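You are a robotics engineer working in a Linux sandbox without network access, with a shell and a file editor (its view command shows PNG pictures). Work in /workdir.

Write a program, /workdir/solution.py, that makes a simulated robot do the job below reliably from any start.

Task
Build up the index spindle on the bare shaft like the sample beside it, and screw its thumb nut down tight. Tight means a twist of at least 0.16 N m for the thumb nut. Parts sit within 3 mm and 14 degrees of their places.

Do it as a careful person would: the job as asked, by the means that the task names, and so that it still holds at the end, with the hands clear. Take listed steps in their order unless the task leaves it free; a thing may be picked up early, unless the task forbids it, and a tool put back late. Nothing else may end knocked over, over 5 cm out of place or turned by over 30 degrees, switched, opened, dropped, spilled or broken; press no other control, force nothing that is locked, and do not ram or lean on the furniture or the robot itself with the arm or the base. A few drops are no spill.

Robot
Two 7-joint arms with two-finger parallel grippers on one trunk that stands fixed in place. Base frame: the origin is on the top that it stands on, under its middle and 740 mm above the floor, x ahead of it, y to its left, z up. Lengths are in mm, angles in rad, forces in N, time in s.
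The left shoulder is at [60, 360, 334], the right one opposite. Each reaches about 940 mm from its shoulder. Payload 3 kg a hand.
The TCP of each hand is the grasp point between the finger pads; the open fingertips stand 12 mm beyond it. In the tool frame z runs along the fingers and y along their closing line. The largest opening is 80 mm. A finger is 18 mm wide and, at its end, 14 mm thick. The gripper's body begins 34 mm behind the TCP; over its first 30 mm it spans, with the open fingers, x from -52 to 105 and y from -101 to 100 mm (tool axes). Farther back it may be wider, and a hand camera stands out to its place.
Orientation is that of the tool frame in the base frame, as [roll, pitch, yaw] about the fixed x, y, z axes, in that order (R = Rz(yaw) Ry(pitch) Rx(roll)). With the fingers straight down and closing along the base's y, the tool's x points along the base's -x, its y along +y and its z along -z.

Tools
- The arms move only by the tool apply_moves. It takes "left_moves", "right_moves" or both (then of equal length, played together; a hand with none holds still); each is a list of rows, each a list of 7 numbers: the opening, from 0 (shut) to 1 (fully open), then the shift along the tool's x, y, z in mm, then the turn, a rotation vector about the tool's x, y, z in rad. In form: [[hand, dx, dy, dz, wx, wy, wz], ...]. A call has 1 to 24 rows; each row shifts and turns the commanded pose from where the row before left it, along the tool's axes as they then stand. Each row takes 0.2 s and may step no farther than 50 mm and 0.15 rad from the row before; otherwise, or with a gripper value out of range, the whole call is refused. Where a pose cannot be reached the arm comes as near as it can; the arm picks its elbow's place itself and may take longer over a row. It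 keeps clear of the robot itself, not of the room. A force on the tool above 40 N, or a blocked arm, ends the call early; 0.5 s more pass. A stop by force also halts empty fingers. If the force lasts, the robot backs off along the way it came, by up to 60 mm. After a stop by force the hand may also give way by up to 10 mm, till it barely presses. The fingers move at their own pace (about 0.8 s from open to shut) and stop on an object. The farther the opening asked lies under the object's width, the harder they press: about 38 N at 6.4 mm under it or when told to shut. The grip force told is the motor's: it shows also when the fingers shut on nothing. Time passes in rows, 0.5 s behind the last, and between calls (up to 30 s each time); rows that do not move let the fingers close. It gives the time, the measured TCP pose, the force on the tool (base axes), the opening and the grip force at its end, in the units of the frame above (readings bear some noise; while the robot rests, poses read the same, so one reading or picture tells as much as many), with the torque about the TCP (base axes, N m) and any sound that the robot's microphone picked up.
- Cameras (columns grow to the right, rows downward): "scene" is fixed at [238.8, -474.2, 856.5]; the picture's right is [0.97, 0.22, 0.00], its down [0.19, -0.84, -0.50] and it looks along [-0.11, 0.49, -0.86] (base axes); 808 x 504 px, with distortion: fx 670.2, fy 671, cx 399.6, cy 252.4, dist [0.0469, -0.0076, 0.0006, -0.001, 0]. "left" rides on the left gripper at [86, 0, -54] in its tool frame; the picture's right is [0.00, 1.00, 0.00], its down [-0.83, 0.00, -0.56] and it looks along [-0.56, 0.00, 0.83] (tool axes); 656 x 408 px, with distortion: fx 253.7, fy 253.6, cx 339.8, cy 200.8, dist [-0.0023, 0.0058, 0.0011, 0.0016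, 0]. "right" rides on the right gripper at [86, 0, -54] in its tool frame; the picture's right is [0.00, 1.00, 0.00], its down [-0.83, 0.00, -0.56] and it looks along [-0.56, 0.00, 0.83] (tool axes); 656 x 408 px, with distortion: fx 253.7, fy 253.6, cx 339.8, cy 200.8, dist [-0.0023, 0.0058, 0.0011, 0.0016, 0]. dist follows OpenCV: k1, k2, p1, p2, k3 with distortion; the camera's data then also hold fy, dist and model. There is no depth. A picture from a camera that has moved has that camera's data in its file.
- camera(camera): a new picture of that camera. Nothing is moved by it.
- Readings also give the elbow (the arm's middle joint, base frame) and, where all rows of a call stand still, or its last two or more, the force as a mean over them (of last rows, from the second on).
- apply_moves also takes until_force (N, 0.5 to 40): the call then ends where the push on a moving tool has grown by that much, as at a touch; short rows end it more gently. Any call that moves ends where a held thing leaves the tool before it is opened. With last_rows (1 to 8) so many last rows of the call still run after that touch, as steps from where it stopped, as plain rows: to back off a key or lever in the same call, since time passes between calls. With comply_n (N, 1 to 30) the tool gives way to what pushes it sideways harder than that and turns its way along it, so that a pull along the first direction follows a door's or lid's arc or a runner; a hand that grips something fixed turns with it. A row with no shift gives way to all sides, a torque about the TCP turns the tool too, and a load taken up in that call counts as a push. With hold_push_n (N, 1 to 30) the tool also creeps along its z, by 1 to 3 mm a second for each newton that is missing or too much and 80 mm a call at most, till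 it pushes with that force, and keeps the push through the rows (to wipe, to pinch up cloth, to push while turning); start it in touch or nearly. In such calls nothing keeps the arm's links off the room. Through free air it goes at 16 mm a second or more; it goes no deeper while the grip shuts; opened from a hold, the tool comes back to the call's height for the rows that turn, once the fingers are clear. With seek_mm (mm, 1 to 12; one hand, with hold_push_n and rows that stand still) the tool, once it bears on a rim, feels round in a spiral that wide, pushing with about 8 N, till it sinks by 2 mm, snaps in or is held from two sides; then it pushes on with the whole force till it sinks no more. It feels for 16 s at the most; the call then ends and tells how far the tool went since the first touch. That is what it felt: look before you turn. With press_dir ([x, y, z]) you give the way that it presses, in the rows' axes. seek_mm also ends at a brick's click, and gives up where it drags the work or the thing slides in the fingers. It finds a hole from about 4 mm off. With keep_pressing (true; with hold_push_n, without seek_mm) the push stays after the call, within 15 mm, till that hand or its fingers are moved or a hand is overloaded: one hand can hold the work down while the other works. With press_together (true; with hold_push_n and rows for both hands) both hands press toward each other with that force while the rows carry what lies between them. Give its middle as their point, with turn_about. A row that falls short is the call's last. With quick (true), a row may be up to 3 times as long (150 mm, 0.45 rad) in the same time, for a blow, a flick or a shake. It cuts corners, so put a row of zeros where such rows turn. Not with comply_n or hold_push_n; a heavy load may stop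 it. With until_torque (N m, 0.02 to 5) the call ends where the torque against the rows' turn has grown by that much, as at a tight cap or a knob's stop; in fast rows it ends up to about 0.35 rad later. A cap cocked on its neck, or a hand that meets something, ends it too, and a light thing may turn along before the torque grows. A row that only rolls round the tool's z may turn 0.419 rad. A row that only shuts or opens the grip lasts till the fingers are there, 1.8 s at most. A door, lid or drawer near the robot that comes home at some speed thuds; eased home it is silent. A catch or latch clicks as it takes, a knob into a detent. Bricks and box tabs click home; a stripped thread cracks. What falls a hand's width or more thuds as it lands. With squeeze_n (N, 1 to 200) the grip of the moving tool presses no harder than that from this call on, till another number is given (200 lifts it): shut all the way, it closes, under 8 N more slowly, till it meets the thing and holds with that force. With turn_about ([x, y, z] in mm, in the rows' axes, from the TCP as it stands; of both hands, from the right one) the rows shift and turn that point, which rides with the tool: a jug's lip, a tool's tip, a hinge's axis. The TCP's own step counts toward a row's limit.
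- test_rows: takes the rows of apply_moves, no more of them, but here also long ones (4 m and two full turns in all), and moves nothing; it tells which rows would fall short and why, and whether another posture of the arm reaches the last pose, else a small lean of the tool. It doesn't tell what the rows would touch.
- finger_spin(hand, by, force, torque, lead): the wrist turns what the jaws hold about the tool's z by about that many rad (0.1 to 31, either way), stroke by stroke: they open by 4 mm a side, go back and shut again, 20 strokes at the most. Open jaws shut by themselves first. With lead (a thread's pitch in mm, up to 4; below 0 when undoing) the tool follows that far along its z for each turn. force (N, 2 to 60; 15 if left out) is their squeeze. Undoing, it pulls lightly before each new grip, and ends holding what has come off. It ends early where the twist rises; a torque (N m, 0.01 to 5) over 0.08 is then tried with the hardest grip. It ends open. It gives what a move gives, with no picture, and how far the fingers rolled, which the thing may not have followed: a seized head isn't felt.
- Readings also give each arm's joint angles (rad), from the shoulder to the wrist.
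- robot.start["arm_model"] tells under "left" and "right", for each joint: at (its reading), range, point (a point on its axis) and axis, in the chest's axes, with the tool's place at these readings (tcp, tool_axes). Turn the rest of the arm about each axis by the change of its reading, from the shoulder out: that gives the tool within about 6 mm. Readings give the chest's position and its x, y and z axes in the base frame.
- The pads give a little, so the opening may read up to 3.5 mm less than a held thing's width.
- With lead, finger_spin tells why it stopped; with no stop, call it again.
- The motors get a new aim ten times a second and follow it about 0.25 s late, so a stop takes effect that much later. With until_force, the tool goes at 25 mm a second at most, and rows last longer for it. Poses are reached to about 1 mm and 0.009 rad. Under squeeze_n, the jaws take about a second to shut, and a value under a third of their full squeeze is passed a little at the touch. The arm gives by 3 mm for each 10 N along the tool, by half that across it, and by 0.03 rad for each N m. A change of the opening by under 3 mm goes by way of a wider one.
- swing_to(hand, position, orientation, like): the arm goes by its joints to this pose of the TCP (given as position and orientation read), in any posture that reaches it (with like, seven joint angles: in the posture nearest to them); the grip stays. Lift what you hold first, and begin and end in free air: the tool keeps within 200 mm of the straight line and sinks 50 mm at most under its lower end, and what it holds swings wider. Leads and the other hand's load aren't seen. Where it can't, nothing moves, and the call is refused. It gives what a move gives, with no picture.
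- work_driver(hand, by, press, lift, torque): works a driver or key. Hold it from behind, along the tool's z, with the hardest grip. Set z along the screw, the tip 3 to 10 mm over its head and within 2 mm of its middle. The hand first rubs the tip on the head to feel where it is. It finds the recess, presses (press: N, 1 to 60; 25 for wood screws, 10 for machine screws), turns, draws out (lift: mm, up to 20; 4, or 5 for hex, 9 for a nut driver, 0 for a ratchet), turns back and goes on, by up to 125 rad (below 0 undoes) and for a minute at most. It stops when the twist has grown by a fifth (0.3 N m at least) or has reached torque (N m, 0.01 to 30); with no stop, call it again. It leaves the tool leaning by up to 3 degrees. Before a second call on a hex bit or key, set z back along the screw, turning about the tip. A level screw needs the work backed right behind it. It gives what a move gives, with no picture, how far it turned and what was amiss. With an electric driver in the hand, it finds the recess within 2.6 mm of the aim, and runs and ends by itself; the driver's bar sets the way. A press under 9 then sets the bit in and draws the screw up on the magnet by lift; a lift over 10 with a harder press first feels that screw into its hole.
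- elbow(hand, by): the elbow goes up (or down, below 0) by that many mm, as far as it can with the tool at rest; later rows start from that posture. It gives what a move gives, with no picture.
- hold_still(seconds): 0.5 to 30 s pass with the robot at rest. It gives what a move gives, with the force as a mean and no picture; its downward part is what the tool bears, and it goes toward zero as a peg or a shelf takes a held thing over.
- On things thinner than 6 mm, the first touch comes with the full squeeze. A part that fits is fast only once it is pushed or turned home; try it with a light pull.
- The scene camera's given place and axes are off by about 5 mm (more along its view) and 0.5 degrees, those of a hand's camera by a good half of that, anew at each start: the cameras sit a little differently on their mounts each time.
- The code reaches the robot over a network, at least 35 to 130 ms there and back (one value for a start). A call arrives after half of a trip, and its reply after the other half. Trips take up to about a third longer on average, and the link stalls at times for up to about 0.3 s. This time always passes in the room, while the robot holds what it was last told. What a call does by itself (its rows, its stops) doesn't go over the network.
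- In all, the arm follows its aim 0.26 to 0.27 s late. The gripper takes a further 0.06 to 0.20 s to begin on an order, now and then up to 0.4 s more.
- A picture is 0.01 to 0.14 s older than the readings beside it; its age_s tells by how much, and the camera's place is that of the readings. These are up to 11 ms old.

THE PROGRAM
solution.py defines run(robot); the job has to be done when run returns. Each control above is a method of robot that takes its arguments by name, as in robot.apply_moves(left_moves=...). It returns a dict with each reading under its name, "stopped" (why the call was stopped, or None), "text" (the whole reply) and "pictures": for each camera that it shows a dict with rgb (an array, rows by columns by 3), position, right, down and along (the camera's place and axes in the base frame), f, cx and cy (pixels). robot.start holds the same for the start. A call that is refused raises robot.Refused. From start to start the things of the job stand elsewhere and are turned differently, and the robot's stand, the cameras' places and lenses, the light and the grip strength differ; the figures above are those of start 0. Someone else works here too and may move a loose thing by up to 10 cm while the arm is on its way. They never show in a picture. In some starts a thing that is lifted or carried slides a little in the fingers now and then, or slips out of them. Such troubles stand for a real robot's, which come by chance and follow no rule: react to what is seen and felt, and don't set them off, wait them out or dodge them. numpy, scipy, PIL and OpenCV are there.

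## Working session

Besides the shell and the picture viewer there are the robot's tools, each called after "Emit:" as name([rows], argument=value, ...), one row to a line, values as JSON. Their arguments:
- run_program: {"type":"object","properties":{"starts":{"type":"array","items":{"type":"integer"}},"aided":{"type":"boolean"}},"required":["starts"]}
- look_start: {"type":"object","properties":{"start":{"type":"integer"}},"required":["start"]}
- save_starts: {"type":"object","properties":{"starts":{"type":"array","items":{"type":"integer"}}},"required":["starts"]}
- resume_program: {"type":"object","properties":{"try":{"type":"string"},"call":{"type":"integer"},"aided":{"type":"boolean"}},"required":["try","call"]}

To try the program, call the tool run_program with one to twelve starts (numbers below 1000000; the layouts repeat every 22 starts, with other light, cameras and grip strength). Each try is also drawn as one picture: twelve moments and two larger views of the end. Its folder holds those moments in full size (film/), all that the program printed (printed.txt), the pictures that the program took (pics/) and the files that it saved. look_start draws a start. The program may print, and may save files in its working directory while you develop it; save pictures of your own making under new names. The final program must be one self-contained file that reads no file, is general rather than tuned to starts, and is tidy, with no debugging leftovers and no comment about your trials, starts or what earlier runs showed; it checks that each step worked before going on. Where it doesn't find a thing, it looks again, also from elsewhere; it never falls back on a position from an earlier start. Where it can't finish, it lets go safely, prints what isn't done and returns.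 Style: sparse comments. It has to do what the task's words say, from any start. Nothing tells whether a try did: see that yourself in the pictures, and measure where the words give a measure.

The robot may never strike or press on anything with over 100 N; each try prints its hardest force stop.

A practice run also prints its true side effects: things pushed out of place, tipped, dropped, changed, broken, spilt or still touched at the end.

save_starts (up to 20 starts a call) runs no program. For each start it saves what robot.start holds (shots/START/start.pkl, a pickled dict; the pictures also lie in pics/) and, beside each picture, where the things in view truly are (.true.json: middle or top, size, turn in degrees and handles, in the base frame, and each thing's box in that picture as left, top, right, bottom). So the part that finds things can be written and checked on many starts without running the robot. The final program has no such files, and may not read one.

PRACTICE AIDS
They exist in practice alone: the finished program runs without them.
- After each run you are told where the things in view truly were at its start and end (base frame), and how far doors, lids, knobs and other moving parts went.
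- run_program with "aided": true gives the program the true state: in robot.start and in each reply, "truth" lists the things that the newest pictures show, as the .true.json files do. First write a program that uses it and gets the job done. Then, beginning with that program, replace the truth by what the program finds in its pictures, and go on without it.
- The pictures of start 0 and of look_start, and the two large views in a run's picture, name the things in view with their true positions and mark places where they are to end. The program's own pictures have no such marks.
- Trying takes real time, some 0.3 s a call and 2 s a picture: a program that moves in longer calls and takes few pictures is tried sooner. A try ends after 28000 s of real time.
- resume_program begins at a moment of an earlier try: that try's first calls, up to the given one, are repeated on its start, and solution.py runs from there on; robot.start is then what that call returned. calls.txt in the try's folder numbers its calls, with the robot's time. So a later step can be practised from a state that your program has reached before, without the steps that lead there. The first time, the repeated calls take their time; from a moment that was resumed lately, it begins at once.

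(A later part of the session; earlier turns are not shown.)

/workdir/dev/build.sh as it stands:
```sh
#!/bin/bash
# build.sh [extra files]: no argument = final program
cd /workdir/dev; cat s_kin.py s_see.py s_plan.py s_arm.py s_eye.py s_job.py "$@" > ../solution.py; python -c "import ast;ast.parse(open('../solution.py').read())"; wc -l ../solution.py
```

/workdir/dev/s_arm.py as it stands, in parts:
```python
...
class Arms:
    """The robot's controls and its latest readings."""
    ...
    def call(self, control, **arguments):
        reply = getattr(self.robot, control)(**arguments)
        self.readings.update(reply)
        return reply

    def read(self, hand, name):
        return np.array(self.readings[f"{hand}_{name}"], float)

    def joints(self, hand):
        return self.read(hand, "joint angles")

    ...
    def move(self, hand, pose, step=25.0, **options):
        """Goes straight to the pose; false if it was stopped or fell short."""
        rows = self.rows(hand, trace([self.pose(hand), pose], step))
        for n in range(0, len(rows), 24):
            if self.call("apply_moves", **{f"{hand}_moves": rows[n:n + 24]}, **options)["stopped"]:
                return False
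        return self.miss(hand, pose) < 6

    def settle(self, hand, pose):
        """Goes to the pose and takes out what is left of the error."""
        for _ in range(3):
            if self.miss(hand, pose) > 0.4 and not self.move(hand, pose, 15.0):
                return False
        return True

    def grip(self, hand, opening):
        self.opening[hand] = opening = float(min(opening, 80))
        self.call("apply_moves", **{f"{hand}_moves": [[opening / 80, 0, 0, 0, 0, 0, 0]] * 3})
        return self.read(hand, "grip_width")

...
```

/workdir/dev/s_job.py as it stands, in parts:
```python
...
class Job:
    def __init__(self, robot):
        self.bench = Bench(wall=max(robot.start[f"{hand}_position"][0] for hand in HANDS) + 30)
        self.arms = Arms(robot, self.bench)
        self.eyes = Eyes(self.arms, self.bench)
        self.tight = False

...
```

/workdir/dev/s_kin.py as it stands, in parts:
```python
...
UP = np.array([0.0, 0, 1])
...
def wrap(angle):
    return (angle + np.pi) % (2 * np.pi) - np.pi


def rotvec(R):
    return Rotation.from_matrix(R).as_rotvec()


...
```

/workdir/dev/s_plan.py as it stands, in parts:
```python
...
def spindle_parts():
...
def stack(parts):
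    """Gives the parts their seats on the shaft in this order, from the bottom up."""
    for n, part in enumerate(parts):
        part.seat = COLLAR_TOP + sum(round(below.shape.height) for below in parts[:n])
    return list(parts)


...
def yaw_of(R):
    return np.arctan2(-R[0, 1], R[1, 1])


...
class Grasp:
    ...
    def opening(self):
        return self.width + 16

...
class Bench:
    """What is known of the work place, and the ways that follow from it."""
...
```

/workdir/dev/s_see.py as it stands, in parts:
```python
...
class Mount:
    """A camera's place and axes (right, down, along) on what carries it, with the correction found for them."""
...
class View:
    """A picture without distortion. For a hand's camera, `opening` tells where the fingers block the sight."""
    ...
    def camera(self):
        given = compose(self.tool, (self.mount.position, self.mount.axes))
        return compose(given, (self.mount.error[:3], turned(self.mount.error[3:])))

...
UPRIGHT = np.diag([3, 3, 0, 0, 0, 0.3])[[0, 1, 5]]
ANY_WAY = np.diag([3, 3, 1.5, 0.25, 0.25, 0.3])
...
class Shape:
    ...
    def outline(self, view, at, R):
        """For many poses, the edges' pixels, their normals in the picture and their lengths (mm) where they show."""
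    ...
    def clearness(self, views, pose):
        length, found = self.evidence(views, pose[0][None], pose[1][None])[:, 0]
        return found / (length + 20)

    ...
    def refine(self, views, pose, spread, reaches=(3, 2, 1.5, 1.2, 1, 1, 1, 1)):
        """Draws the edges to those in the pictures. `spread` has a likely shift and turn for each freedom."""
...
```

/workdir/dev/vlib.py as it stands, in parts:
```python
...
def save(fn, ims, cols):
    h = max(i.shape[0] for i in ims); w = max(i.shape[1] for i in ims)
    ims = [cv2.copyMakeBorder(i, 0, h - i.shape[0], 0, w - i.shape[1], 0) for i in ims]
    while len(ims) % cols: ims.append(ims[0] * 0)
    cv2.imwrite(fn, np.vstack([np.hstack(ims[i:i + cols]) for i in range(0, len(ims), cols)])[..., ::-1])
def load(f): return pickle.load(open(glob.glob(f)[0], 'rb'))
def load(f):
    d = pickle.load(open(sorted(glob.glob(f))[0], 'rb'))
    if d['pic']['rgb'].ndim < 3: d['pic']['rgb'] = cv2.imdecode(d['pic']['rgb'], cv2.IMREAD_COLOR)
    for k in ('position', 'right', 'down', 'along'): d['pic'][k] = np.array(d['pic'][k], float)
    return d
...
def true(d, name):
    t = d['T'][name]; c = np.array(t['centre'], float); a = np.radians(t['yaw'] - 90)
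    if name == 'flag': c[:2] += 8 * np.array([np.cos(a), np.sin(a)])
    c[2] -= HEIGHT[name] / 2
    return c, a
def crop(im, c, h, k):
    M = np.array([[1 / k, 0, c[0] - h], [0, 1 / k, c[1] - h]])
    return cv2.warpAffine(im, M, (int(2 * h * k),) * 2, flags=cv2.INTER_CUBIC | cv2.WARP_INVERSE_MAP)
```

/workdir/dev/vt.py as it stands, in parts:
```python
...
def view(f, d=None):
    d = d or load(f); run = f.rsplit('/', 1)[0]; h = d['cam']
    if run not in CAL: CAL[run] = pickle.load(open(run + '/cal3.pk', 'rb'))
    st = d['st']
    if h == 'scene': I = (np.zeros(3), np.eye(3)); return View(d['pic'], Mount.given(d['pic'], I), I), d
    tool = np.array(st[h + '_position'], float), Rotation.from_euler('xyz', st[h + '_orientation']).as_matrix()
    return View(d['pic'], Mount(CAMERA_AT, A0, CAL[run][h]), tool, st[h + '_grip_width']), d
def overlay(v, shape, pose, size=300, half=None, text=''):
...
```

Emit:
run_program(starts=[1,2], aided=true)

```text
start 1: the program ran to its end; ended at 1117 s after 393 calls; force stops 2, the hardest at 40 N; side effects: none; picture: runs/019_start1/film.png
truly, at the start (base frame, mm): toothed pulley middle [235.0, 69.0, 10.0], turned 19.0 degrees; slotted disc middle [347.0, -16.0, 7.0], turned 33.0 degrees; shaft spacer middle [187.0, -174.0, 7.0], turned -140.0 degrees; sensor flag middle [159.0, 214.0, 7.0], turned -68.0 degrees; thumb nut middle [130.0, -229.0, 7.0], turned 86.0 degrees; spindle base middle [155.0, 0.0, 56.0], turned -90.0 degrees
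truly, at the end (base frame, mm): toothed pulley middle [152.0, 4.0, 46.0], turned -112.0 degrees; slotted disc middle [152.0, 4.0, 63.0], turned -112.0 degrees; shaft spacer middle [153.0, 4.0, 77.0], turned -160.0 degrees; sensor flag middle [160.0, 2.0, 90.0], turned -112.0 degrees; thumb nut middle [152.0, 4.0, 105.0], turned 62.0 degrees; spindle base middle [152.0, 4.0, 56.0], turned -115.0 degrees
52 survey [154.9  -0.1] 180.0 [254.6 259.7] 444.0 pdsft missing []
164 FITTED pulley [153.9  -1.   37.9] t2 y-177 err [-1.1 -1.   1.9] y2 T0
210 FITTED disc [155.3   0.5  57.9] t0 y-90 err [0.3 0.5 1.9] y90 T0
249 FITTED spacer [154.6  -1.5  68.1] t1 y-180 err [-0.4 -1.5 -1.9] y0 T0
315 FITTED flag [154.5   0.2  82.2] t0 y180 err [-0.5  0.2 -0.8] y-0 T0
480  thread thumb nut True tries 15
485 FITTED thumb nut [154.5  -0.5 105.5] t0 y180 err [-0.5 -0.5  0.5] y-0 T0
1112 TIGHT [152.    4.   97.7] t0 y155 err [ 0.  -0.  -0.3] y-0 T0
The spindle is built and its thumb nut is tight.

start 2: the program ran to its end; ended at 584 s after 289 calls; force stops 0; side effects: none; picture: runs/019_start2/film.png
truly, at the start (base frame, mm): toothed pulley middle [221.0, -146.0, 10.0], turned 48.0 degrees; slotted disc middle [269.0, 90.0, 7.0], turned 66.0 degrees; shaft spacer middle [144.0, 191.0, 7.0], turned 148.0 degrees; sensor flag middle [201.0, 182.0, 7.0], turned -84.0 degrees; thumb nut middle [290.0, -41.0, 7.0], turned 3.0 degrees; spindle base middle [155.0, 50.0, 56.0], turned -90.0 degrees
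truly, at the end (base frame, mm): toothed pulley middle [156.0, 50.0, 46.0], turned -93.0 degrees; slotted disc middle [156.0, 50.0, 63.0], turned -93.0 degrees; shaft spacer middle [156.0, 49.0, 77.0], turned 146.0 degrees; sensor flag middle [164.0, 49.0, 90.0], turned -92.0 degrees; thumb nut middle [156.0, 49.0, 105.0], turned 86.0 degrees; spindle base middle [156.0, 49.0, 56.0], turned -94.0 degrees
44 survey [155.   49.8] 180.0 [254.8 309.4] 444.0 pdsft missing []
114  RULED OUT pulley approach 1317 None
118  FIND pulley 1 views [190.9 -61.3   0. ] t0 y-37 err [-0.1  0.7  0. ] y3 T0
147  slid [-1.7  0.   1.1] [154.2  48.4 126.4] t1 y-179 err [-2.8 -1.6 -0.6] y1 T0
190  thread pulley True tries 9
196 FITTED pulley [156.3  51.   37.1] t2 y-131 err [1.3 1.  1.1] y49 T0
245 FITTED disc [154.6  50.   56.8] t1 y-180 err [-0.4  0.   0.8] y0 T0
312 FITTED spacer [154.4  50.   68.7] t1 y-180 err [-0.6 -0.  -1.3] y0 T0
346 FITTED flag [154.3  50.6  82. ] t1 y-180 err [-0.7  0.6 -1. ] y0 T0
375 FITTED thumb nut [154.4  49.5 104.5] t0 y180 err [-0.6 -0.5 -0.5] y-0 T0
579 TIGHT [155.6  49.6  97.1] t0 y176 err [-0.4  0.6 -0.9] y-0 T0
The spindle is built and its thumb nut is tight.
```

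```bash
cd /workdir/runs/019_start1; ls | head -70 | tr '\n' ' '; echo; grep -v "rec \|look " trace.txt | cut -c1-330
```

```text
calls.txt film film.png p000__survey.pkl p001__survey.pkl p002__survey.pkl p003__survey.pkl p004__survey.pkl p005__survey.pkl p006__calibrate.pkl p007__calibrate.pkl p008__calibrate.pkl p009__calibrate.pkl p010_pulley_calibrate.pkl p011_pulley_calibrate.pkl p012_pulley_calibrate.pkl p013_pulley_calibrate.pkl p014_pulley_approach.pkl p015_pulley_take.pkl p016_pulley_deliver.pkl p017_pulley_deliver.pkl p018_disc_approach.pkl p019_disc_take.pkl p020_disc_deliver.pkl p021_disc_deliver.pkl p022_spacer_approach.pkl p023_spacer_take.pkl p024_spacer_deliver.pkl p025_spacer_deliver.pkl p026_flag_approach.pkl p027_flag_take.pkl p028_flag_deliver.pkl p029_flag_deliver.pkl p030_nut_approach.pkl p031_nut_take.pkl p032_nut_deliver.pkl p033_nut_set_down.pkl p034_nut_approach.pkl p035_nut_take.pkl p036_nut_deliver.pkl p037_nut_deliver.pkl p038_nut_tighten.pkl p039_nut_tighten.pkl p040_nut_tighten.pkl pics printed.txt solution.py trace.txt 
52.4 cal right 4 [154.88, -0.13] [-0.9 -0.7 -3.7 -0.8 -0.1 -3.9]
52.4   pulley [235.1  68.6   0. ] t0 y-73 err [ 0.1 -0.4  0. ] y-2 T0
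52.4   disc [347.2 -16.6  -0. ] t0 y-57 err [ 0.2 -0.6 -0. ] y0 T0
52.4   spacer [ 187.5 -174.1   -0. ] t0 y36 err [ 0.5 -0.1 -0. ] y-0 T0
52.4   flag [151.2 210.8   0. ] t0 y-158 err [-0.4 -0.2  0. ] y0 T0
52.4   thumb nut [ 129.8 -229.6    0. ] t0 y90 err [-0.2 -0.6  0. ] y0 T0
52.4 plan pulley [235.1  68.6   0. ] t0 y-73 err [ 0.1 -0.4  0. ] y-2 T0 left m18 p0.00 direct 3s
118.9 cal left 4 [154.86, -0.05] [-0.2  1.2  5.   4.1  4.2  8.9]
130.9   notice pulley True [234.4  69.2   0. ] t0 y-71 err [-0.6  0.2  0. ] y0 T0
142.0  take [233.1  69.6   0. ] t0 y-71 err [-1.9  1.6  0. ] y0 T0 w 36.0
149.8   in hand [156.3   1.2 125. ] t0 y180 err [1.3 1.2 0. ] y1 T1
149.8   spindle True 3 [154.93, 0.25] 179.9 [155.0, 0.0, 56.0] -90.0
157.1    carry True {'until_force': 7} [154.1  -0.2 108.2] short [0.2 0.5 0. ] F [2.4 3.2 1.2] [0.03, -0.08, 0.01]
157.1 apply_moves stopped: stopped in row 5 (left hand): the force on the tool changed by as much as was asked; the commanded pose now lies on the row's line, as far along as the tool got sound: None
158.7    carry False {'until_force': 7} [154.9  -0.1  99.7] short [ 0.8  0.1 16.7] F [ 0.7 -0.4 -1.2] [-0.01, 0.05, 0.03]
163.5   spindle True 3 [155.11, -0.04] 179.8 [155.0, 0.0, 56.0] -90.0
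163.5   on shaft pulley True [153.9  -1.   37.9] t2 y-177 err [-1.1 -1.   1.9] y2 T0 0.93
163.5 plan disc [347.2 -16.6  -0. ] t0 y-57 err [ 0.2 -0.6 -0. ] y0 T0 left m20 p0.00 direct 0s
177.4   notice disc True [347.3 -16.    0. ] t0 y-57 err [0.3 0.  0. ] y0 T0
187.3  take [347.8 -16.5  -0. ] t0 y-57 err [ 0.8  0.5 -0. ] y0 T0 w 23.0
195.6   in hand [155.5   0.1 124. ] t0 y180 err [-0.5 -0.9 -0. ] y-0 T0
195.6   spindle True 3 [154.81, -0.19] 179.8 [155.0, 0.0, 56.0] -90.0
202.9    carry True {'until_force': 7} [154.3  -0.3 106. ] short [-0.7 -0.3  0.9] F [ 4.7 -0.2  0.5] [0.01, -0.04, 0.01]
205.2    carry True {'until_force': 7} [154.3  -0.6  82.1] short [ 0.  -0.3 -0.9] F [ 3.4 -0.3  0.5] [-0.01, -0.07, 0.0]
210.1   spindle True 3 [154.98, -0.27] 179.8 [155.0, 0.0, 56.0] -90.0
210.1   on shaft disc True [155.3   0.5  57.9] t0 y-90 err [0.3 0.5 1.9] y90 T0 0.93
210.1 plan spacer [ 187.5 -174.1   -0. ] t0 y36 err [ 0.5 -0.1 -0. ] y-0 T0 left m18 p0.00 direct 3s
218.4   notice spacer True [ 187.  -174.7    0. ] t0 y-45 err [-0.  -0.7  0. ] y-0 T0
227.9  take [ 185.9 -175.2    0. ] t0 y-45 err [-1.1 -1.2  0. ] y-0 T0 w 20.8
234.3   in hand [155.2   0.2 126. ] t0 y-45 err [-0.8 -1.8  0. ] y-0 T0
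234.3   spindle True 3 [155.0, -0.25] 179.8 [155.0, 0.0, 56.0] -90.0
241.8    carry True {'until_force': 7} [154.7  -1.6 103.8] short [-0.2 -1.2  0.2] F [-2.6  0.4  0. ] [-0.01, 0.06, 0.01]
243.8    carry True {'until_force': 7} [154.5  -1.4  86.4] short [-0.2  0.2  0.8] F [-1.4  1.2 -0.3] [-0.02, 0.03, 0.0]
249.0   spindle True 3 [154.71, -0.22] 179.9 [155.0, 0.0, 56.0] -90.0
249.0   on shaft spacer True [154.6  -1.5  68.1] t1 y-180 err [-0.4 -1.5 -1.9] y0 T0 0.53
249.0 plan flag [151.2 210.8   0. ] t0 y-158 err [-0.4 -0.2  0. ] y0 T0 right m19 p0.00 direct 1s
284.9   notice flag True [151.2 211.3   0. ] t0 y-158 err [-0.3  0.3  0. ] y0 T0
294.8  take [151.2 210.9   0. ] t0 y-157 err [-0.4 -0.1  0. ] y1 T0 w 22.8
301.6   in hand [155.4  -0.8 126.9] t0 y-180 err [0.4 0.2 0.9] y0 T0
301.6   spindle True 3 [155.21, -0.04] 180.1 [155.0, 0.0, 56.0] -90.0
309.0    carry True {'until_force': 7} [154.4   0.9 103.8] short [ 0.3 -0.2 -0.7] F [-2.8  1.3  0.5] [0.03, 0.04, 0.01]
310.0    carry True {'until_force': 7} [153.9   0.5 100.3] short [-0.5 -0.4 -0.2] F [-0.2  2.3 -0.2] [0.02, -0.02, 0.01]
315.2   spindle True 3 [155.04, -0.05] 180.0 [155.0, 0.0, 56.0] -90.0
315.2   on shaft flag True [154.5   0.2  82.2] t0 y180 err [-0.5  0.2 -0.8] y-0 T0 0.76
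315.2 plan thumb nut [ 129.4 -229.7    0. ] t0 y103 err [-0.6 -0.7  0. ] y0 T0 left m20 p-0.45 stage 3s
358.8   notice thumb nut True [ 129.3 -230.1    0. ] t0 y147 err [-0.7 -1.1  0. ] y0 T0
367.9  take [ 128.3 -231.1   -0. ] t0 y147 err [-1.7 -2.1 -0. ] y0 T0 w 27.0
375.2   in hand [275.2  -1.8 125. ] t0 y147 err [-1.8 -2.8  0. ] y0 T0
380.5    carry True {'until_force': 10} [281.2  -1.3  29.4] short [ 1.7 -1.3 -0.3] F [-0.1  0.6 -0.2] [0.01, -0.01, -0.01]
380.5 apply_moves stopped: stopped in row 7 (left hand): the force on the tool changed by as much as was asked; the commanded pose now lies on the row's line, as far along as the tool got sound: None
382.8    carry False {'until_force': 4} [279.3   0.6  17.2] short [-0.2  0.6  1. ] F [ 1.6 -0.1  1. ] [0.01, -0.02, 0.0]
386.8   notice thumb nut True [276.9  -1.    0. ] t0 y-35 err [-1.1 -1.   0. ] y-0 T0
386.8  set down thumb nut [276.9  -1.    0. ] t0 y-35 err [-1.1 -1.   0. ] y-0 T0
386.8 plan thumb nut [276.9  -1.    0. ] t0 y-35 err [-1.1 -1.   0. ] y-0 T0 left m20 p0.00 direct 0s
394.6   notice thumb nut True [277.5  -0.1  -0. ] t0 y-50 err [-0.5 -0.1 -0. ] y-0 T0
403.3  take [275.8  -1.8   0. ] t0 y-51 err [-1.2 -1.8 -1. ] y-0 T0 w 26.7
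409.4   in hand [152.   -2.6 125.9] t1 y-52 err [-2.  -2.6 -1.1] y-0 T0
409.4   spindle True 3 [154.84, -0.28] 179.8 [155.0, 0.0, 56.0] -90.0
413.1 apply_moves stopped: stopped in row 6 (left hand): the force on the tool passed its limit at 40 N (the readings are from after the stop); the commanded pose is now the measured one sound: None
414.8    carry False {'until_force': 7} [158.4   2.4 126.1] short [ 0.8 -0.6  6.8] F [-0.1  0.3 -0.6] [0.01, 0.01, -0.01]
418.1 apply_moves stopped: stopped in row 3 (left hand): the force on the tool changed by as much as was asked; the commanded pose now lies on the row's line, as far along as the tool got sound: None
419.4    carry False {'until_force': 7} [157.    2.4 126.4] short [-1.5 -0.6  7.1] F [0.1 0.  0. ] [-0.01, 0.01, -0.01]
422.7 apply_moves stopped: stopped in row 4 (left hand): the force on the tool changed by as much as was asked; the commanded pose now lies on the row's line, as far along as the tool got sound: None
424.2    carry False {'until_force': 7} [156.8   4.1 126.3] short [-0.1  0.5  7. ] F [ 0.9 -0.8  1. ] [-0.03, 0.06, -0.02]
427.5 apply_moves stopped: stopped in row 5 (left hand): the force on the tool changed by as much as was asked; the commanded pose now lies on the row's line, as far along as the tool got sound: None
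429.0    carry False {'until_force': 7} [157.    1.2 125.5] short [-1.  -1.   6.2] F [-1.7  0.6 -0.6] [0.03, 0.05, -0.01]
432.5 apply_moves stopped: stopped in row 3 (left hand): the force on the tool changed by as much as was asked; the commanded pose now lies on the row's line, as far along as the tool got sound: None
433.8    carry False {'until_force': 7} [157.2   3.  126.1] short [ 0.3 -0.6  6.8] F [-0.5 -0.1 -0.7] [0.03, 0.02, 0.01]
437.0 apply_moves stopped: stopped in row 3 (left hand): the force on the tool changed by as much as was asked; the commanded pose now lies on the row's line, as far along as the tool got sound: None
438.3    carry False {'until_force': 7} [159.    3.  126.2] short [0.5 0.  6.9] F [ 0.  -0.1 -0.1] [0.03, 0.01, 0.03]
441.6 apply_moves stopped: stopped in row 3 (left hand): the force on the tool changed by as much as was asked; the commanded pose now lies on the row's line, as far along as the tool got sound: None
442.9    carry False {'until_force': 7} [157.5   2.2 126. ] short [0.2 0.1 6.7] F [-1.3 -0.1  1.2] [-0.03, -0.01, -0.01]
446.2 apply_moves stopped: stopped in row 3 (left hand): the force on the tool changed by as much as was asked; the commanded pose now lies on the row's line, as far along as the tool got sound: None
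447.5    carry False {'until_force': 7} [159.7   3.1 126.1] short [0.3 0.1 6.8] F [ 0.2  0.5 -1.1] [-0.01, 0.01, -0.03]
450.9 apply_moves stopped: stopped in row 3 (left hand): the force on the tool changed by as much as was asked; the commanded pose now lies on the row's line, as far along as the tool got sound: None
452.2    carry False {'until_force': 7} [156.1   3.9 126.3] short [-0.2 -0.3  7. ] F [-1.   0.8  0.9] [0.04, 0.0, 0.02]
455.4 apply_moves stopped: stopped in row 3 (left hand): the force on the tool changed by as much as was asked; the commanded pose now lies on the row's line, as far along as the tool got sound: None
456.8    carry False {'until_force': 7} [157.7   0.3 126.4] short [ 0.1 -0.9  7.1] F [0.7 0.7 1.2] [0.01, -0.02, -0.02]
460.1 apply_moves stopped: stopped in row 4 (left hand): the force on the tool changed by as much as was asked; the commanded pose now lies on the row's line, as far along as the tool got sound: None
461.4    carry False {'until_force': 7} [159.3   3.4 126.2] short [ 0.5 -0.8  6.9] F [ 0.6 -1.4  0.8] [-0.02, 0.0, 0.02]
464.7 apply_moves stopped: stopped in row 4 (left hand): the force on the tool changed by as much as was asked; the commanded pose now lies on the row's line, as far along as the tool got sound: None
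466.1    carry False {'until_force': 7} [155.6   3.3 126. ] short [-0.2  0.3  6.7] F [-0.1  0.  -0.1] [0.0, -0.01, 0.0]
469.4 apply_moves stopped: stopped in row 4 (left hand): the force on the tool changed by as much as was asked; the commanded pose now lies on the row's line, as far along as the tool got sound: None
470.8    carry False {'until_force': 7} [158.9   1.3 126.2] short [ 0.1 -0.4  6.9] F [0.9 0.  0.8] [-0.02, 0.02, -0.02]
474.2 apply_moves stopped: stopped in row 4 (left hand): the force on the tool changed by as much as was asked; the commanded pose now lies on the row's line, as far along as the tool got sound: None
475.6    carry False {'until_force': 7} [156.4   3.6 126.1] short [-1.2 -1.2  6.8] F [0.  0.5 0.8] [0.01, 0.0, -0.03]
480.5    carry True {'until_force': 7} [156.4   0.6 120.8] short [ 0.1 -1.1  1.5] F [-0.8  1.3 -0.8] [0.02, 0.01, 0.0]
484.9   spindle True 3 [154.76, -0.07] 179.8 [155.0, 0.0, 56.0] -90.0
484.9   on shaft thumb nut True [154.5  -0.5 105.5] t0 y180 err [-0.5 -0.5  0.5] y-0 T0 0.95
558.5  spin [154.9   0.1 118.7] 14.992 7 [0.63, -0.06, 0.7, 2.82, 0.09, 0.36, -0.31] [0.01, 0.0, 0.03]  the hardest at 40 N | fingers rolled: 14.992 | strokes: 7
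612.0  spin [155.2  -0.  115.5] 14.992 6 [0.82, -0.04, 0.51, 2.82, 0.06, 0.35, -2.75] [-0.03, 0.02, 0.0]  the hardest at 40 N | fingers rolled: 14.992 | strokes: 6
675.4  spin [155.2   0.2 112.4] 14.992 6 [0.77, -0.03, 0.55, 2.82, 0.06, 0.33, -2.04] [0.0, 0.01, -0.01]  the hardest at 40 N | fingers rolled: 14.992 | strokes: 6
737.4  spin [154.8  -1.2 111.9] 13.788 5 [0.79, -0.02, 0.53, 2.81, 0.03, 0.35, -3.22] [-0.01, 0.04, 0.0]  the hardest at 40 N | fingers rolled: 13.788 | strokes: 5
742.0   spindle True 2 [154.35, 0.32] 178.8 [155.0, 0.0, 56.0] -91.0
742.0   on shaft thumb nut True [154.5   1.   97.5] t0 y179 err [-0.5  1.  -0.5] y0 T0 0.78
821.6  spin [153.3   1.8 112.1] 14.992 6 [0.75, -0.03, 0.58, 2.82, 0.07, 0.35, -1.5] [0.01, -0.02, -0.01]  the hardest at 40 N | fingers rolled: 14.992 | strokes: 6
883.3  spin [153.6   1.3 111.8] 14.312 6 [0.79, -0.03, 0.53, 2.82, 0.04, 0.36, -3.22] [0.02, 0.0, 0.02]  the hardest at 40 N | fingers rolled: 14.312 | strokes: 6
951.7  spin [153.1   2.6 112.2] 14.992 6 [0.78, -0.04, 0.55, 2.83, 0.04, 0.34, -2.52] [-0.03, -0.02, 0.03]  the hardest at 40 N | fingers rolled: 14.992 | strokes: 6
951.7 finger_spin stopped: the force on the tool passed its limit at 40 N (the readings are from after the stop); the commanded pose is now the measured one sound: None
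993.7  spin [152.4   3.8 112.1] 9.268 4 [0.82, -0.04, 0.52, 2.83, 0.05, 0.33, -2.98] [-0.03, -0.01, 0.15]  the hardest at 40 N | stopped: the force on the tool passed its limit at 40 N (the readings are from after the stop); the commanded pose is now the measured one | fingers rolled: 9.268 | strokes: 4
998.3   spindle True 3 [152.68, 3.33] 164.3 [153.0, 3.0, 56.0] -106.0
998.3   on shaft thumb nut True [152.3   4.   97.2] t0 y164 err [-0.7  1.  -0.8] y-0 T0 0.80
1070.8  spin [152.1   4.2 113.1] 13.788 5 [0.85, -0.04, 0.48, 2.82, 0.05, 0.36, -3.14] [0.01, -0.01, 0.02]  the hardest at 40 N | fingers rolled: 13.788 | strokes: 5
1070.8 finger_spin stopped: the twist at the wrist rose to the torque asked for sound: None
1108.1  spin [152.3   4.4 112.7] 4.276 4 [0.75, -0.04, 0.58, 2.83, 0.07, 0.35, -1.17] [0.02, -0.01, 0.01]  the hardest at 40 N | fingers rolled: 4.276 | strokes: 4 | stopped: the twist at the wrist rose to the torque asked for
1112.5   spindle True 3 [152.49, 4.27] 154.8 [152.0, 4.0, 56.0] -115.0
1112.5   on shaft thumb nut True [152.    4.   97.7] t0 y155 err [ 0.  -0.  -0.3] y-0 T0 0.86
```

```bash
cd /workdir/runs/019_start2; grep -v "rec \|look \|apply_moves stopped: stopped in row" trace.txt | cut -c1-260 | sed -n '7,200p'
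```

```text
44.0 plan pulley [ 221.7 -145.9    0. ] t0 y-47 err [0.7 0.1 0. ] y-5 T0 left m18 p0.00 direct 3s
103.4 cal left 4 [154.89, 50.04] [-1.2  1.  -1.9 -1.9  2.2 -4.6]
113.6   notice pulley False [ 221.7 -145.9    0. ] t0 y-47 err [ 30.7 -83.9   0. ] y-7 T0
118.3   notice pulley True [190.9 -61.3   0. ] t0 y-37 err [-0.1  0.7  0. ] y3 T0
118.3 plan pulley [190.9 -61.3   0. ] t0 y-37 err [-0.1  0.7  0. ] y3 T0 left m18 p0.00 direct 2s
128.3   notice pulley True [191.2 -61.9   0. ] t0 y-39 err [0.2 0.1 0. ] y1 T0
138.4  take [192.2 -61.6  -0. ] t0 y-40 err [ 1.2 -0.6 -0. ] y0 T0 w 37.0
146.9   in hand [154.2  48.4 126.4] t1 y-179 err [-2.8 -1.6 -0.6] y1 T0
146.9   spindle True 4 [154.93, 49.94] 180.3 [155.0, 50.0, 56.0] -90.0
152.2    carry False {'until_force': 7} [157.   50.8 131.8] short [ 0.1 -0.3 23. ] F [0.9 0.6 1.1] [-0.01, 0.04, -0.01]
156.6    carry False {'until_force': 7} [156.6  51.1 131.7] short [-0.2 -0.1 22.9] F [-0.5  0.1  0.8] [0.0, -0.01, 0.04]
161.1    carry False {'until_force': 7} [156.8  50.3 131.6] short [-0.2 -0.6 22.8] F [ 0.2 -0.8  0.8] [-0.01, -0.02, -0.03]
165.4    carry False {'until_force': 7} [157.9  50.7 131.6] short [ 0.1 -0.4 22.8] F [-0.7 -0.6 -0.1] [0.02, 0.04, -0.03]
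169.8    carry False {'until_force': 7} [156.9  51.2 131.6] short [ 0.6 -0.5 22.8] F [ 0.1 -0.2  0.5] [-0.01, -0.01, -0.01]
172.6    carry False {'until_force': 7} [158.5  50.6 131.6] short [ 1.1  0.3 22.8] F [ 0.  -0.1  2.7] [0.01, 0.0, 0.03]
177.0    carry False {'until_force': 7} [157.   50.5 131.7] short [ 0.7 -1.2 22.9] F [0.1 0.3 0.2] [-0.05, 0.03, -0.01]
181.3    carry False {'until_force': 7} [158.2  50.5 131.7] short [ 0.4 -0.6 22.9] F [-1.   0.2 -0.4] [-0.01, 0.02, 0.02]
187.6    carry True {'until_force': 7} [155.3  50.1 109.6] short [-1.4 -0.1  0.8] F [-2.9 -1.8  0. ] [-0.03, 0.08, 0.0]
190.0    carry True {'until_force': 7} [155.5  50.1  82.5] short [ 0.2  0.  -0.5] F [-7.  -3.   2.3] [0.0, 0.02, 0.04]
195.6   spindle True 4 [155.07, 50.26] 180.3 [155.0, 50.0, 56.0] -90.0
195.6   on shaft pulley True [156.3  51.   37.1] t2 y-131 err [1.3 1.  1.1] y49 T0 0.88
195.6 plan disc [268.4  91.6  -0. ] t0 y-24 err [-0.6  1.6 -0. ] y-0 T0 left m15 p0.00 direct 2s
212.2   notice disc True [268.5  90.4   0. ] t0 y-24 err [-0.5  0.4  0. ] y0 T0
221.9  take [268.1  90.1  -0. ] t0 y-24 err [-0.9  0.1 -0. ] y0 T0 w 23.2
231.1   in hand [154.4  51.3 125.2] t0 y-179 err [0.4 0.3 0.2] y0 T0
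231.1   spindle True 3 [154.81, 49.87] 180.3 [155.0, 50.0, 56.0] -90.0
238.2    carry True {'until_force': 7} [154.9  49.9 103.4] short [ 0.4  0.5 -1. ] F [-0.7 -0.7  0.4] [-0.04, -0.02, 0.01]
240.2    carry True {'until_force': 7} [154.7  49.8  83. ] short [-0.2 -0.1  0. ] F [-0.3 -0.5  0.1] [0.0, -0.01, 0.02]
245.0   spindle True 3 [154.68, 49.93] 180.3 [155.0, 50.0, 56.0] -90.0
245.0   on shaft disc True [154.6  50.   56.8] t1 y-180 err [-0.4  0.   0.8] y0 T0 0.93
245.0 plan spacer [143.5 190.1  -0. ] t0 y84 err [-0.5 -0.9 -0. ] y0 T0 right m19 p0.00 direct 0s
281.4   notice spacer True [143.6 190.8  -0. ] t0 y-79 err [-0.4 -0.2 -0. ] y-0 T0
292.6  take [144.2 192.2  -0. ] t0 y-79 err [-0.8  0.2 -0. ] y-0 T0 w 20.8
298.3   in hand [155.8  51.1 127.2] t0 y-79 err [-0.2  0.1  0.2] y-0 T1
298.3   spindle True 3 [155.03, 49.85] 180.0 [155.0, 50.0, 56.0] -90.0
305.4    carry True {'until_force': 7} [153.9  50.  100.6] short [-0.2 -0.2 -2. ] F [1.  0.9 0.4] [0.02, -0.01, 0.02]
307.1    carry True {'until_force': 7} [153.8  50.2  85.6] short [-0.1  0.2  1. ] F [ 0.7  0.7 -0.3] [-0.01, 0.02, 0.0]
311.9   spindle True 3 [154.81, 49.49] 180.0 [155.0, 50.0, 56.0] -90.0
311.9   on shaft spacer True [154.4  50.   68.7] t1 y-180 err [-0.6 -0.  -1.3] y0 T0 0.55
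311.9 plan flag [193.1 181.5   0. ] t0 y-174 err [0.  0.4 0. ] y-0 T0 right m20 p0.00 direct 0s
316.8   notice flag True [193.  181.2   0. ] t0 y-174 err [-0.1  0.   0. ] y-0 T0
327.1  take [193.1 180.8  -0. ] t0 y-174 err [ 0.  -0.4 -0. ] y0 T0 w 23.0
332.9   in hand [154.1  48.5 125.3] t0 y-179 err [ 0.1 -0.5  0.3] y1 T1
332.9   spindle True 3 [154.81, 49.74] 180.0 [155.0, 50.0, 56.0] -90.0
340.2    carry True {'until_force': 7} [155.   50.5 106.6] short [0.2 0.7 1.4] F [ 0.  -1.3 -0.3] [-0.01, -0.02, -0.01]
341.1    carry True {'until_force': 7} [155.2  50.5 101.8] short [0.2 0.  0.6] F [-0.8 -5.1  0.5] [-0.08, 0.02, 0.01]
346.1   spindle True 3 [154.92, 49.88] 180.0 [155.0, 50.0, 56.0] -90.0
346.1   on shaft flag True [154.3  50.6  82. ] t1 y-180 err [-0.7  0.6 -1. ] y0 T0 0.79
346.1 plan thumb nut [290.8 -41.7  -0. ] t0 y84 err [ 0.8 -0.7 -0. ] y0 T0 right m19 p0.00 direct 0s
350.5   notice thumb nut True [290.  -40.7   0. ] t0 y26 err [0.  0.3 0. ] y0 T0
358.7  take [290.4 -39.5   0. ] t0 y26 err [-0.6  0.5  0. ] y0 T0 w 26.8
365.4   in hand [156.6  48.2 125.3] t0 y106 err [-0.4 -0.8  0.3] y0 T0
365.4   spindle True 3 [155.02, 49.63] 179.9 [155.0, 50.0, 56.0] -90.0
371.2    carry False {'until_force': 7} [154.8  49.6 120.1] short [-0.3 -0.1  0.9] F [0.9 0.8 0.2] [0.01, 0.01, -0.01]
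375.3   spindle True 3 [154.84, 49.9] 180.0 [155.0, 50.0, 56.0] -90.0
375.3   on shaft thumb nut True [154.4  49.5 104.5] t0 y180 err [-0.6 -0.5 -0.5] y-0 T0 1.06
437.3  spin [154.8  49.9 116.4] 14.992 6 [0.5, 0.11, 0.81, 2.66, -0.21, 0.42, 0.09] [0.02, 0.0, 0.02] 14.992 | strokes: 6
499.3  spin [154.7  50.6 111.6] 14.992 7 [0.54, 0.12, 0.76, 2.66, -0.25, 0.4, -0.58] [0.01, 0.03, -0.01] 14.992 | strokes: 7
499.3 finger_spin stopped: the twist at the wrist rose to the torque asked for sound: None
574.7  spin [155.7  49.7 108.8] 13.579 9 [0.54, 0.14, 0.75, 2.65, -0.26, 0.4, -0.61] [0.02, 0.0, 0.01] 13.579 | strokes: 9 | stopped: the twist at the wrist rose to the torque asked for
578.9   spindle True 3 [155.81, 49.25] 176.4 [156.0, 49.0, 56.0] -94.0
578.9   on shaft thumb nut True [155.6  49.6  97.1] t0 y176 err [-0.4  0.6 -0.9] y-0 T0 0.87
```

```bash
cd /workdir/runs/019_start1; grep -n "finger_spin" calls.txt | cut -c1-200 | head -12; grep -B6 -m1 finger_spin calls.txt | cut -c1-220; cd /workdir/dev
cat > vn.py <<'EOF'
# helpers for the new pickles (runs >= 019)
import sys, time
from vlib import *
for f_ in ('s_kin', 's_see', 's_plan', 's_arm', 's_eye'): exec(open(f_ + '.py').read())
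def nview(f, mount=None):
    d = load(f); h = d['cam']; st = d['st']
    tool = np.array(st[h + '_position'], float), Rotation.from_euler('xyz', st[h + '_orientation']).as_matrix()
    return View(d['pic'], mount or Mount(*d['mount']), tool, st[h + '_grip_width']), d
def overlay(v, shape, pose, size=300, half=None, text=''):
    at, R = pose; px, _, vis = (x[0] for x in shape.outline(v, at[None], R[None])); vis = vis > 0; c = (px.max(0) + px.min(0)) / 2; h = half or .7 * np.ptp(px, axis=0).max(); k = size / 2 / h
    im = crop(np.clip(v.rgb * (.6 + .4 * v.free[..., None]) * 1.3, 0, 255).astype(np.uint8), c, h, k)[:size, :size].copy()
    for p in px[vis]: cv2.circle(im, tuple(np.round((p - c + h) * k * 16).astype(int).tolist()), 14, (255, 0, 255), -1, cv2.LINE_AA, 4)
    cv2.putText(im, text, (3, 14), 0, .45, (255, 255, 0), 1)
    return im
PARTS = {p.name.split()[-1]: p for p in stack(spindle_parts())}
def nbench(d):
    b = Bench(d['wall']); b.spindle, b.sample = d['spindle'], d['sample']
    for p in b.parts: p.pose, p.fitted = d['parts'][p.name]
    return b
EOF
cat > v11.py <<'EOF'
from vn import *
ims = []
for f in sorted(glob.glob('../runs/019*/p*_take.pkl')):
    v, d = nview(f); p = PARTS[d['part']]; b = nbench(d); pose0 = d['parts'][p.name][0]
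    pose = p.shape.refine([v], pose0, 0.5 * UPRIGHT); at, a = true(d, d['part']); at[2] = 0
    p6 = p.shape.refine([v], pose, ANY_WAY * [1, 1, 1, 0, 0, 1])
    R = v.tool[1]; print(f[8:], d['cam'], 'hover', R.T @ (pose0[0] - v.tool[0]), 'shut', R.T @ (pose[0] - v.tool[0]), 'free z', R.T @ (p6[0] - v.tool[0]), 'true', R.T @ (at - v.tool[0]), 'c %.2f' % p.shape.clearness([v], pose))
    ims.append(overlay(v, p.shape, pose))
save('/tmp/a.png', ims, 4)
EOF
OMP_NUM_THREADS=1 python v11.py
```

```text
347:347 558.5 s finger_spin
348:348 612.0 s finger_spin
349:349 675.4 s finger_spin
350:350 737.4 s finger_spin
365:365 821.6 s finger_spin
366:366 883.3 s finger_spin
367:367 951.7 s finger_spin
368:368 993.7 s finger_spin
383:383 1070.8 s finger_spin
384:384 1108.1 s finger_spin
341 490.0 s apply_moves
342 490.8 s apply_moves
343 492.2 s apply_moves
344 493.1 s apply_moves
345 493.9 s apply_moves
346 494.9 s apply_moves
347 558.5 s finger_spin
019_start1/p015_pulley_take.pkl left hover [-0.13 -0.34 20.2 ] shut [-1.46 -0.2  20.19] free z [-1.63 -0.19 20.32] true [ 0.96  0.41 20.21] c 0.99
019_start1/p019_disc_take.pkl left hover [ 0.27  0.55 17.1 ] shut [-0.29  0.01 17.1 ] free z [-0.49  0.01 17.29] true [ 0.53 -0.49 17.1 ] c 0.87
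019_start1/p023_spacer_take.pkl left hover [ 1.18  0.69 15.6 ] shut [ 0.21 -0.1  15.6 ] free z [ 0.95 -0.12 15.09] true [ 1.8   0.36 15.59] c 0.81
019_start1/p027_flag_take.pkl right hover [ 1.47 -0.46 16.5 ] shut [ 1.52 -0.05 16.5 ] free z [ 0.38 -0.2  17.53] true [ 1.89 -0.31 16.5 ] c 0.77
019_start1/p031_nut_take.pkl left hover [ 5.01  0.07 16.9 ] shut [ 3.77  2.17 17.51] free z [ 5.28  2.4  16.31] true [ 6.23 -0.08 16.31] c 0.43
019_start1/p035_nut_take.pkl left hover [-1.9   0.19 15.29] shut [-4.3  -0.15 15.28] free z [-2.41 -0.18 13.98] true [-2.19 -0.25 15.29] c 0.79
019_start2/p016_pulley_take.pkl left hover [-0.1  -0.46 19.7 ] shut [-0.98 -0.19 19.7 ] free z [-2.02 -0.16 20.54] true [ 0.27  0.37 19.7 ] c 0.83
019_start2/p020_disc_take.pkl left hover [-0.1  -0.04 16.4 ] shut [-0.51 -0.15 16.4 ] free z [-1.11 -0.14 17.02] true [ 0.18  0.56 16.4 ] c 0.81
019_start2/p024_spacer_take.pkl right hover [ 0.9   1.51 14.61] shut [ 0.97  0.13 14.6 ] free z [ 0.77  0.11 14.74] true [ 1.8 -0.1 14.6] c 0.88
019_start2/p028_flag_take.pkl right hover [-0.29 -0.35 17.2 ] shut [-0.01  0.19 17.2 ] free z [-1.17  0.01 18.25] true [-0.23 -0.37 17.2 ] c 0.72
019_start2/p032_nut_take.pkl right hover [ 0.46  1.1  15.2 ] shut [-0.    0.14 15.2 ] free z [ 0.24  0.14 15.02] true [ 0.78 -0.05 15.2 ] c 1.03
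```

View /tmp/a.png

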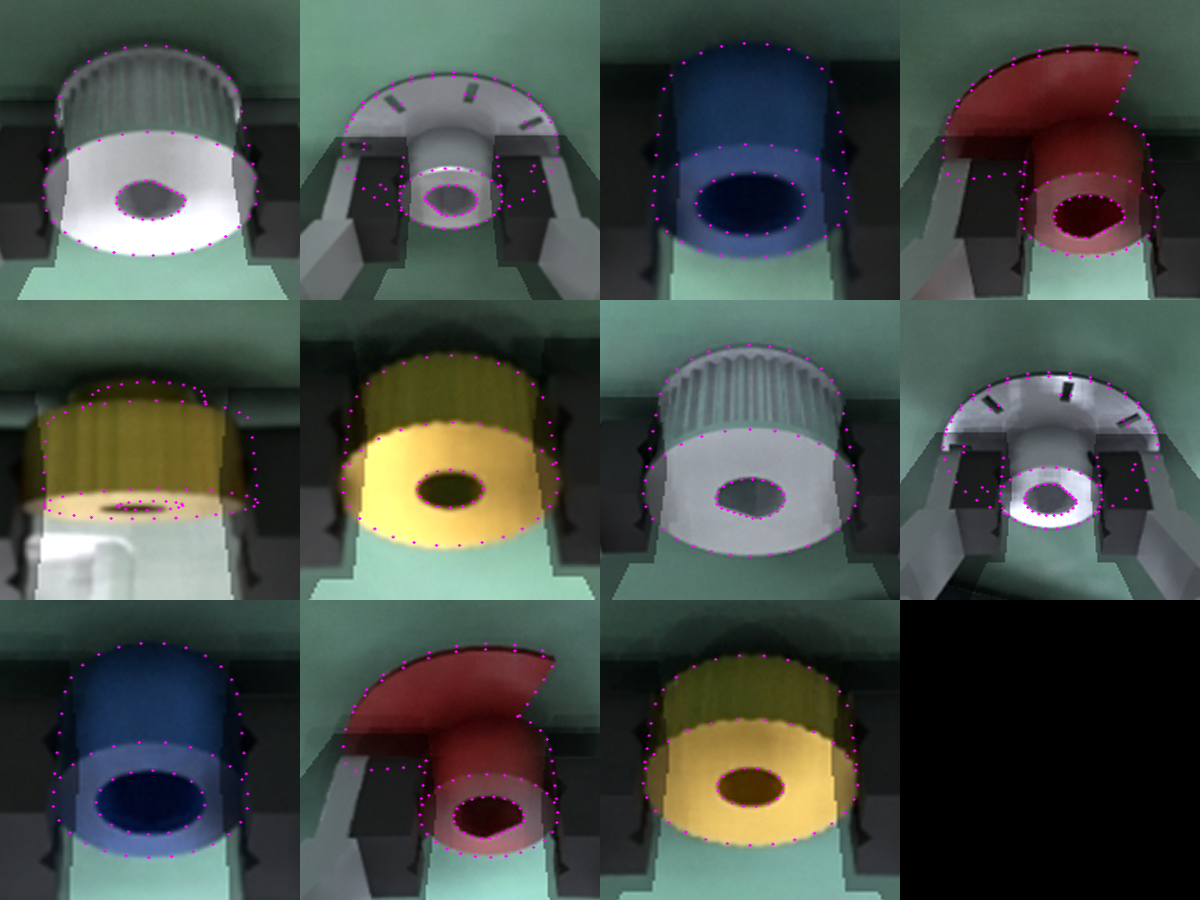

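```bash
cd /workdir/dev
cat > e9.py <<'EOF'

np.set_printoptions(suppress=True, precision=2, linewidth=200)
def run(robot):
    b = Bench(448); a = Arms(robot, b); h = 'left'; a.opening[h] = 45
    p0, R = a.pose(h); a.move(h, (p0 + 30 * UP, R)); rng = np.random.default_rng(1)
    def rel(d, n=1, still=0):
        p, R = a.pose(h); r = a.call('apply_moves', left_moves=[[45 / 80, *(R.T @ d / n).tolist(), 0, 0, 0]] * n + [[45 / 80] + [0] * 6] * still)
        return a.pose(h)[0] - p, rotvec(a.pose(h)[1] @ R.T) * 1e3
    for k in range(4):
        p = a.pose(h)[0]; a.call('hold_still', seconds=1); print('still', a.pose(h)[0] - p)
    for k in range(3): print('zero', *rel(np.zeros(3)))
    for d in ([.3, 0, 0], [.3, 0, 0], [.3, 0, 0], [.3, 0, 0], [-.3, 0, 0], [-.3, 0, 0], [-.3, 0, 0], [0, 1, 0], [0, 1, 0], [0, -1, 0], [0, -1, 0], [0, 0, -2], [0, 0, -2], [0, 0, -2], [0, 0, -2], [0, 0, 2], [0, 0, 2], [0, 0, 2], [0, 0, 2]):
        d = np.array(d, float); e, w = rel(d); p = a.pose(h)[0]; a.call('hold_still', seconds=.5); print(d, 'err', e - d, w, 'later', a.pose(h)[0] - p)
    for d in ([0, 0, -20], [0, 0, 20], [0, 0, -20], [0, 0, 20]):
        d = np.array(d, float); e, w = rel(d, 10); print(d, 'err', e - d, w)
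    a.settle(h, (p0, R)); print('settled', a.pose(h)[0] - p0)
    t = a.readings['time_s']
    for k in range(4):
        o = a.call('finger_spin', hand=h, by=12, force=25, torque=.08, lead=1.25)
        T = {x['name']: (x['centre'], x['yaw']) for x in robot.camera(camera=h)['truth'] if 'nut' in x['name'] or 'base' in x['name']}
        print('%.0f' % (o['time_s'] - t), a.pose(h)[0], o.get('fingers rolled'), o.get('strokes'), o['stopped'], a.joints(h)[6], T, o['text'].split('strokes')[-1][:200])
        if o['stopped']: break
EOF
./build.sh e9.py
```

```text
1489 ../solution.py
```

Emit:
resume_program(try="019_start1", call=346, aided=true)

```text
start 1: the program ran to its end; ended at 742 s after 61 calls; force stops 0; side effects: none; picture: runs/020_start1/film.png
truly, at the start (base frame, mm): toothed pulley middle [235.0, 69.0, 10.0], turned 19.0 degrees; slotted disc middle [347.0, -16.0, 7.0], turned 33.0 degrees; shaft spacer middle [187.0, -174.0, 7.0], turned -140.0 degrees; sensor flag middle [159.0, 214.0, 7.0], turned -68.0 degrees; thumb nut middle [130.0, -229.0, 7.0], turned 86.0 degrees; spindle base middle [155.0, 0.0, 56.0], turned -90.0 degrees
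truly, at the end (base frame, mm): toothed pulley middle [155.0, 0.0, 46.0], turned -93.0 degrees; slotted disc middle [155.0, 0.0, 63.0], turned -90.0 degrees; shaft spacer middle [155.0, 0.0, 77.0], turned -141.0 degrees; sensor flag middle [163.0, 0.0, 90.0], turned -90.0 degrees; thumb nut middle [155.0, 0.0, 105.0], turned 98.0 degrees; spindle base middle [155.0, 0.0, 56.0], turned -90.0 degrees
still [ 0.1  0.1 -0.2]
still [0. 0. 0.]
still [0. 0. 0.]
still [0. 0. 0.]
zero [0. 0. 0.] [0. 0. 0.]
zero [0. 0. 0.] [0. 0. 0.]
zero [0. 0. 0.] [0. 0. 0.]
[0.3 0.  0. ] err [-0.3  0.   0. ] [0. 0. 0.] later [0. 0. 0.]
[0.3 0.  0. ] err [-0.   1.1 -1.2] [0. 0. 0.] later [ 0.  -0.1  0.1]
[0.3 0.  0. ] err [ 0.7 -0.4  1.1] [0. 0. 0.] later [0.  0.1 0. ]
[0.3 0.  0. ] err [-0.3  0.   0. ] [0. 0. 0.] later [0. 0. 0.]
[-0.3  0.   0. ] err [0.3 0.  0. ] [0. 0. 0.] later [0. 0. 0.]
[-0.3  0.   0. ] err [0.3 0.  0. ] [0. 0. 0.] later [0. 0. 0.]
[-0.3  0.   0. ] err [0.3 0.  0. ] [0. 0. 0.] later [0. 0. 0.]
[0. 1. 0.] err [-0.4 -0.3 -0.7] [0. 0. 0.] later [0.  0.1 0. ]
[0. 1. 0.] err [ 0.3 -0.2  0. ] [0. 0. 0.] later [0. 0. 0.]
[ 0. -1.  0.] err [0. 1. 0.] [0. 0. 0.] later [0. 0. 0.]
[ 0. -1.  0.] err [ 0.1 -0.9  0.1] [0. 0. 0.] later [0. 0. 0.]
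[ 0.  0. -2.] err [-0.2  0.1  0.3] [0. 0. 0.] later [0.  0.  0.1]
[ 0.  0. -2.] err [ 0.3 -0.6 -0.5] [0. 0. 0.] later [-0.2  0.1 -0.1]
[ 0.  0. -2.] err [-0.9  0.2  0.4] [0. 0. 0.] later [ 0.  -0.1  0.1]
[ 0.  0. -2.] err [ 0.  -0.1 -0.2] [0. 0. 0.] later [ 0.1 -0.1  0.1]
[0. 0. 2.] err [0.  0.  0.2] [0. 0. 0.] later [ 0.   0.1 -0.2]
[0. 0. 2.] err [ 0.5 -0.1  0.1] [0. 0. 0.] later [0.  0.1 0. ]
[0. 0. 2.] err [-1.1  0.4  0. ] [0. 0. 0.] later [ 0.1 -0.1  0. ]
[0. 0. 2.] err [-0.1  0.1 -0.6] [0. 0. 0.] later [ 0.   0.1 -0.1]
[  0.   0. -20.] err [ 0.4 -0.5  0.5] [0. 0. 0.]
[ 0.  0. 20.] err [ 0.4  0.  -0.8] [0. 0. 0.]
[  0.   0. -20.] err [-0.5 -0.4  0.7] [0. 0. 0.]
[ 0.  0. 20.] err [-0.1  0.2 -0.5] [0. 0. 0.]
settled [-0.4  0.4 -0.1]
52 [154.9   0.  118.9] 12.008 6 None -0.508 {'thumb nut': ([155.0, 0.0, 110.0], 126.0), 'spindle base': ([155.0, 0.0, 56.0], -90.0)} : 6
104 [155.   -0.1 116.7] 12.008 7 None -3.037 {'thumb nut': ([155.0, 0.0, 107.0], 159.0), 'spindle base': ([155.0, 0.0, 56.0], -90.0)} : 7
165 [155.2   0.1 115.6] 12.008 7 None -2.45 {'thumb nut': ([155.0, 0.0, 105.0], -167.0), 'spindle base': ([155.0, 0.0, 56.0], -90.0)} : 7
190 [155.1   0.4 115.2] 1.361 3 the twist at the wrist rose to the torque asked for 0.059 {'thumb nut': ([155.0, 0.0, 105.0], 98.0), 'spindle base': ([155.0, 0.0, 56.0], -90.0)} : 3
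stopped: the twist at the wrist rose to the torque asked for
```

```bash
cd /workdir/dev; tail -3 ../runs/020_start1/calls.txt
cat > e10.py <<'EOF'

np.set_printoptions(suppress=True, precision=3, linewidth=200)
def run(robot):
    b = Bench(448); a = Arms(robot, b); h = 'left'
    a.call('hold_still', seconds=.5); print(a.read(h, 'grip_width'), a.joints(h)[6])
    def T(): return [(x['centre'], x['yaw']) for x in robot.camera(camera=h)['truth'] if 'nut' in x['name'] or 'base' in x['name']]
    def tq(n=6): return np.mean([a.call('hold_still', seconds=.5)[h + '_torque'][2] for _ in range(n)])
    print('open', tq(), T())
    a.call('apply_moves', left_moves=[[0, 0, 0, 0, 0, 0, 0]] * 3, squeeze_n=200); print('shut', a.read(h, 'finger_force'), a.read(h, 'ft_force'), tq(), T())
    y0 = yaw_of(a.pose(h)[1])
    for k in range(12):
        a.call('apply_moves', left_moves=[[0, 0, 0, 0, 0, 0, .015]] * 2); t = a.read(h, 'torque')[2]
        print('%.3f' % wrap(yaw_of(a.pose(h)[1]) - y0), t, '%.3f' % tq(4), T())
    print('undo')
    a.grip(h, 45); a.grip(h, 0); y0 = yaw_of(a.pose(h)[1])
    for k in range(8):
        a.call('apply_moves', left_moves=[[0, 0, 0, 0, 0, 0, -.015]] * 2); t = a.read(h, 'torque')[2]
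        print('%.3f' % wrap(yaw_of(a.pose(h)[1]) - y0), t, '%.3f' % tq(4), T())
EOF
./build.sh e10.py
```

```text
405 718.0 s camera
406 742.2 s finger_spin
407 742.4 s camera
1485 ../solution.py
```

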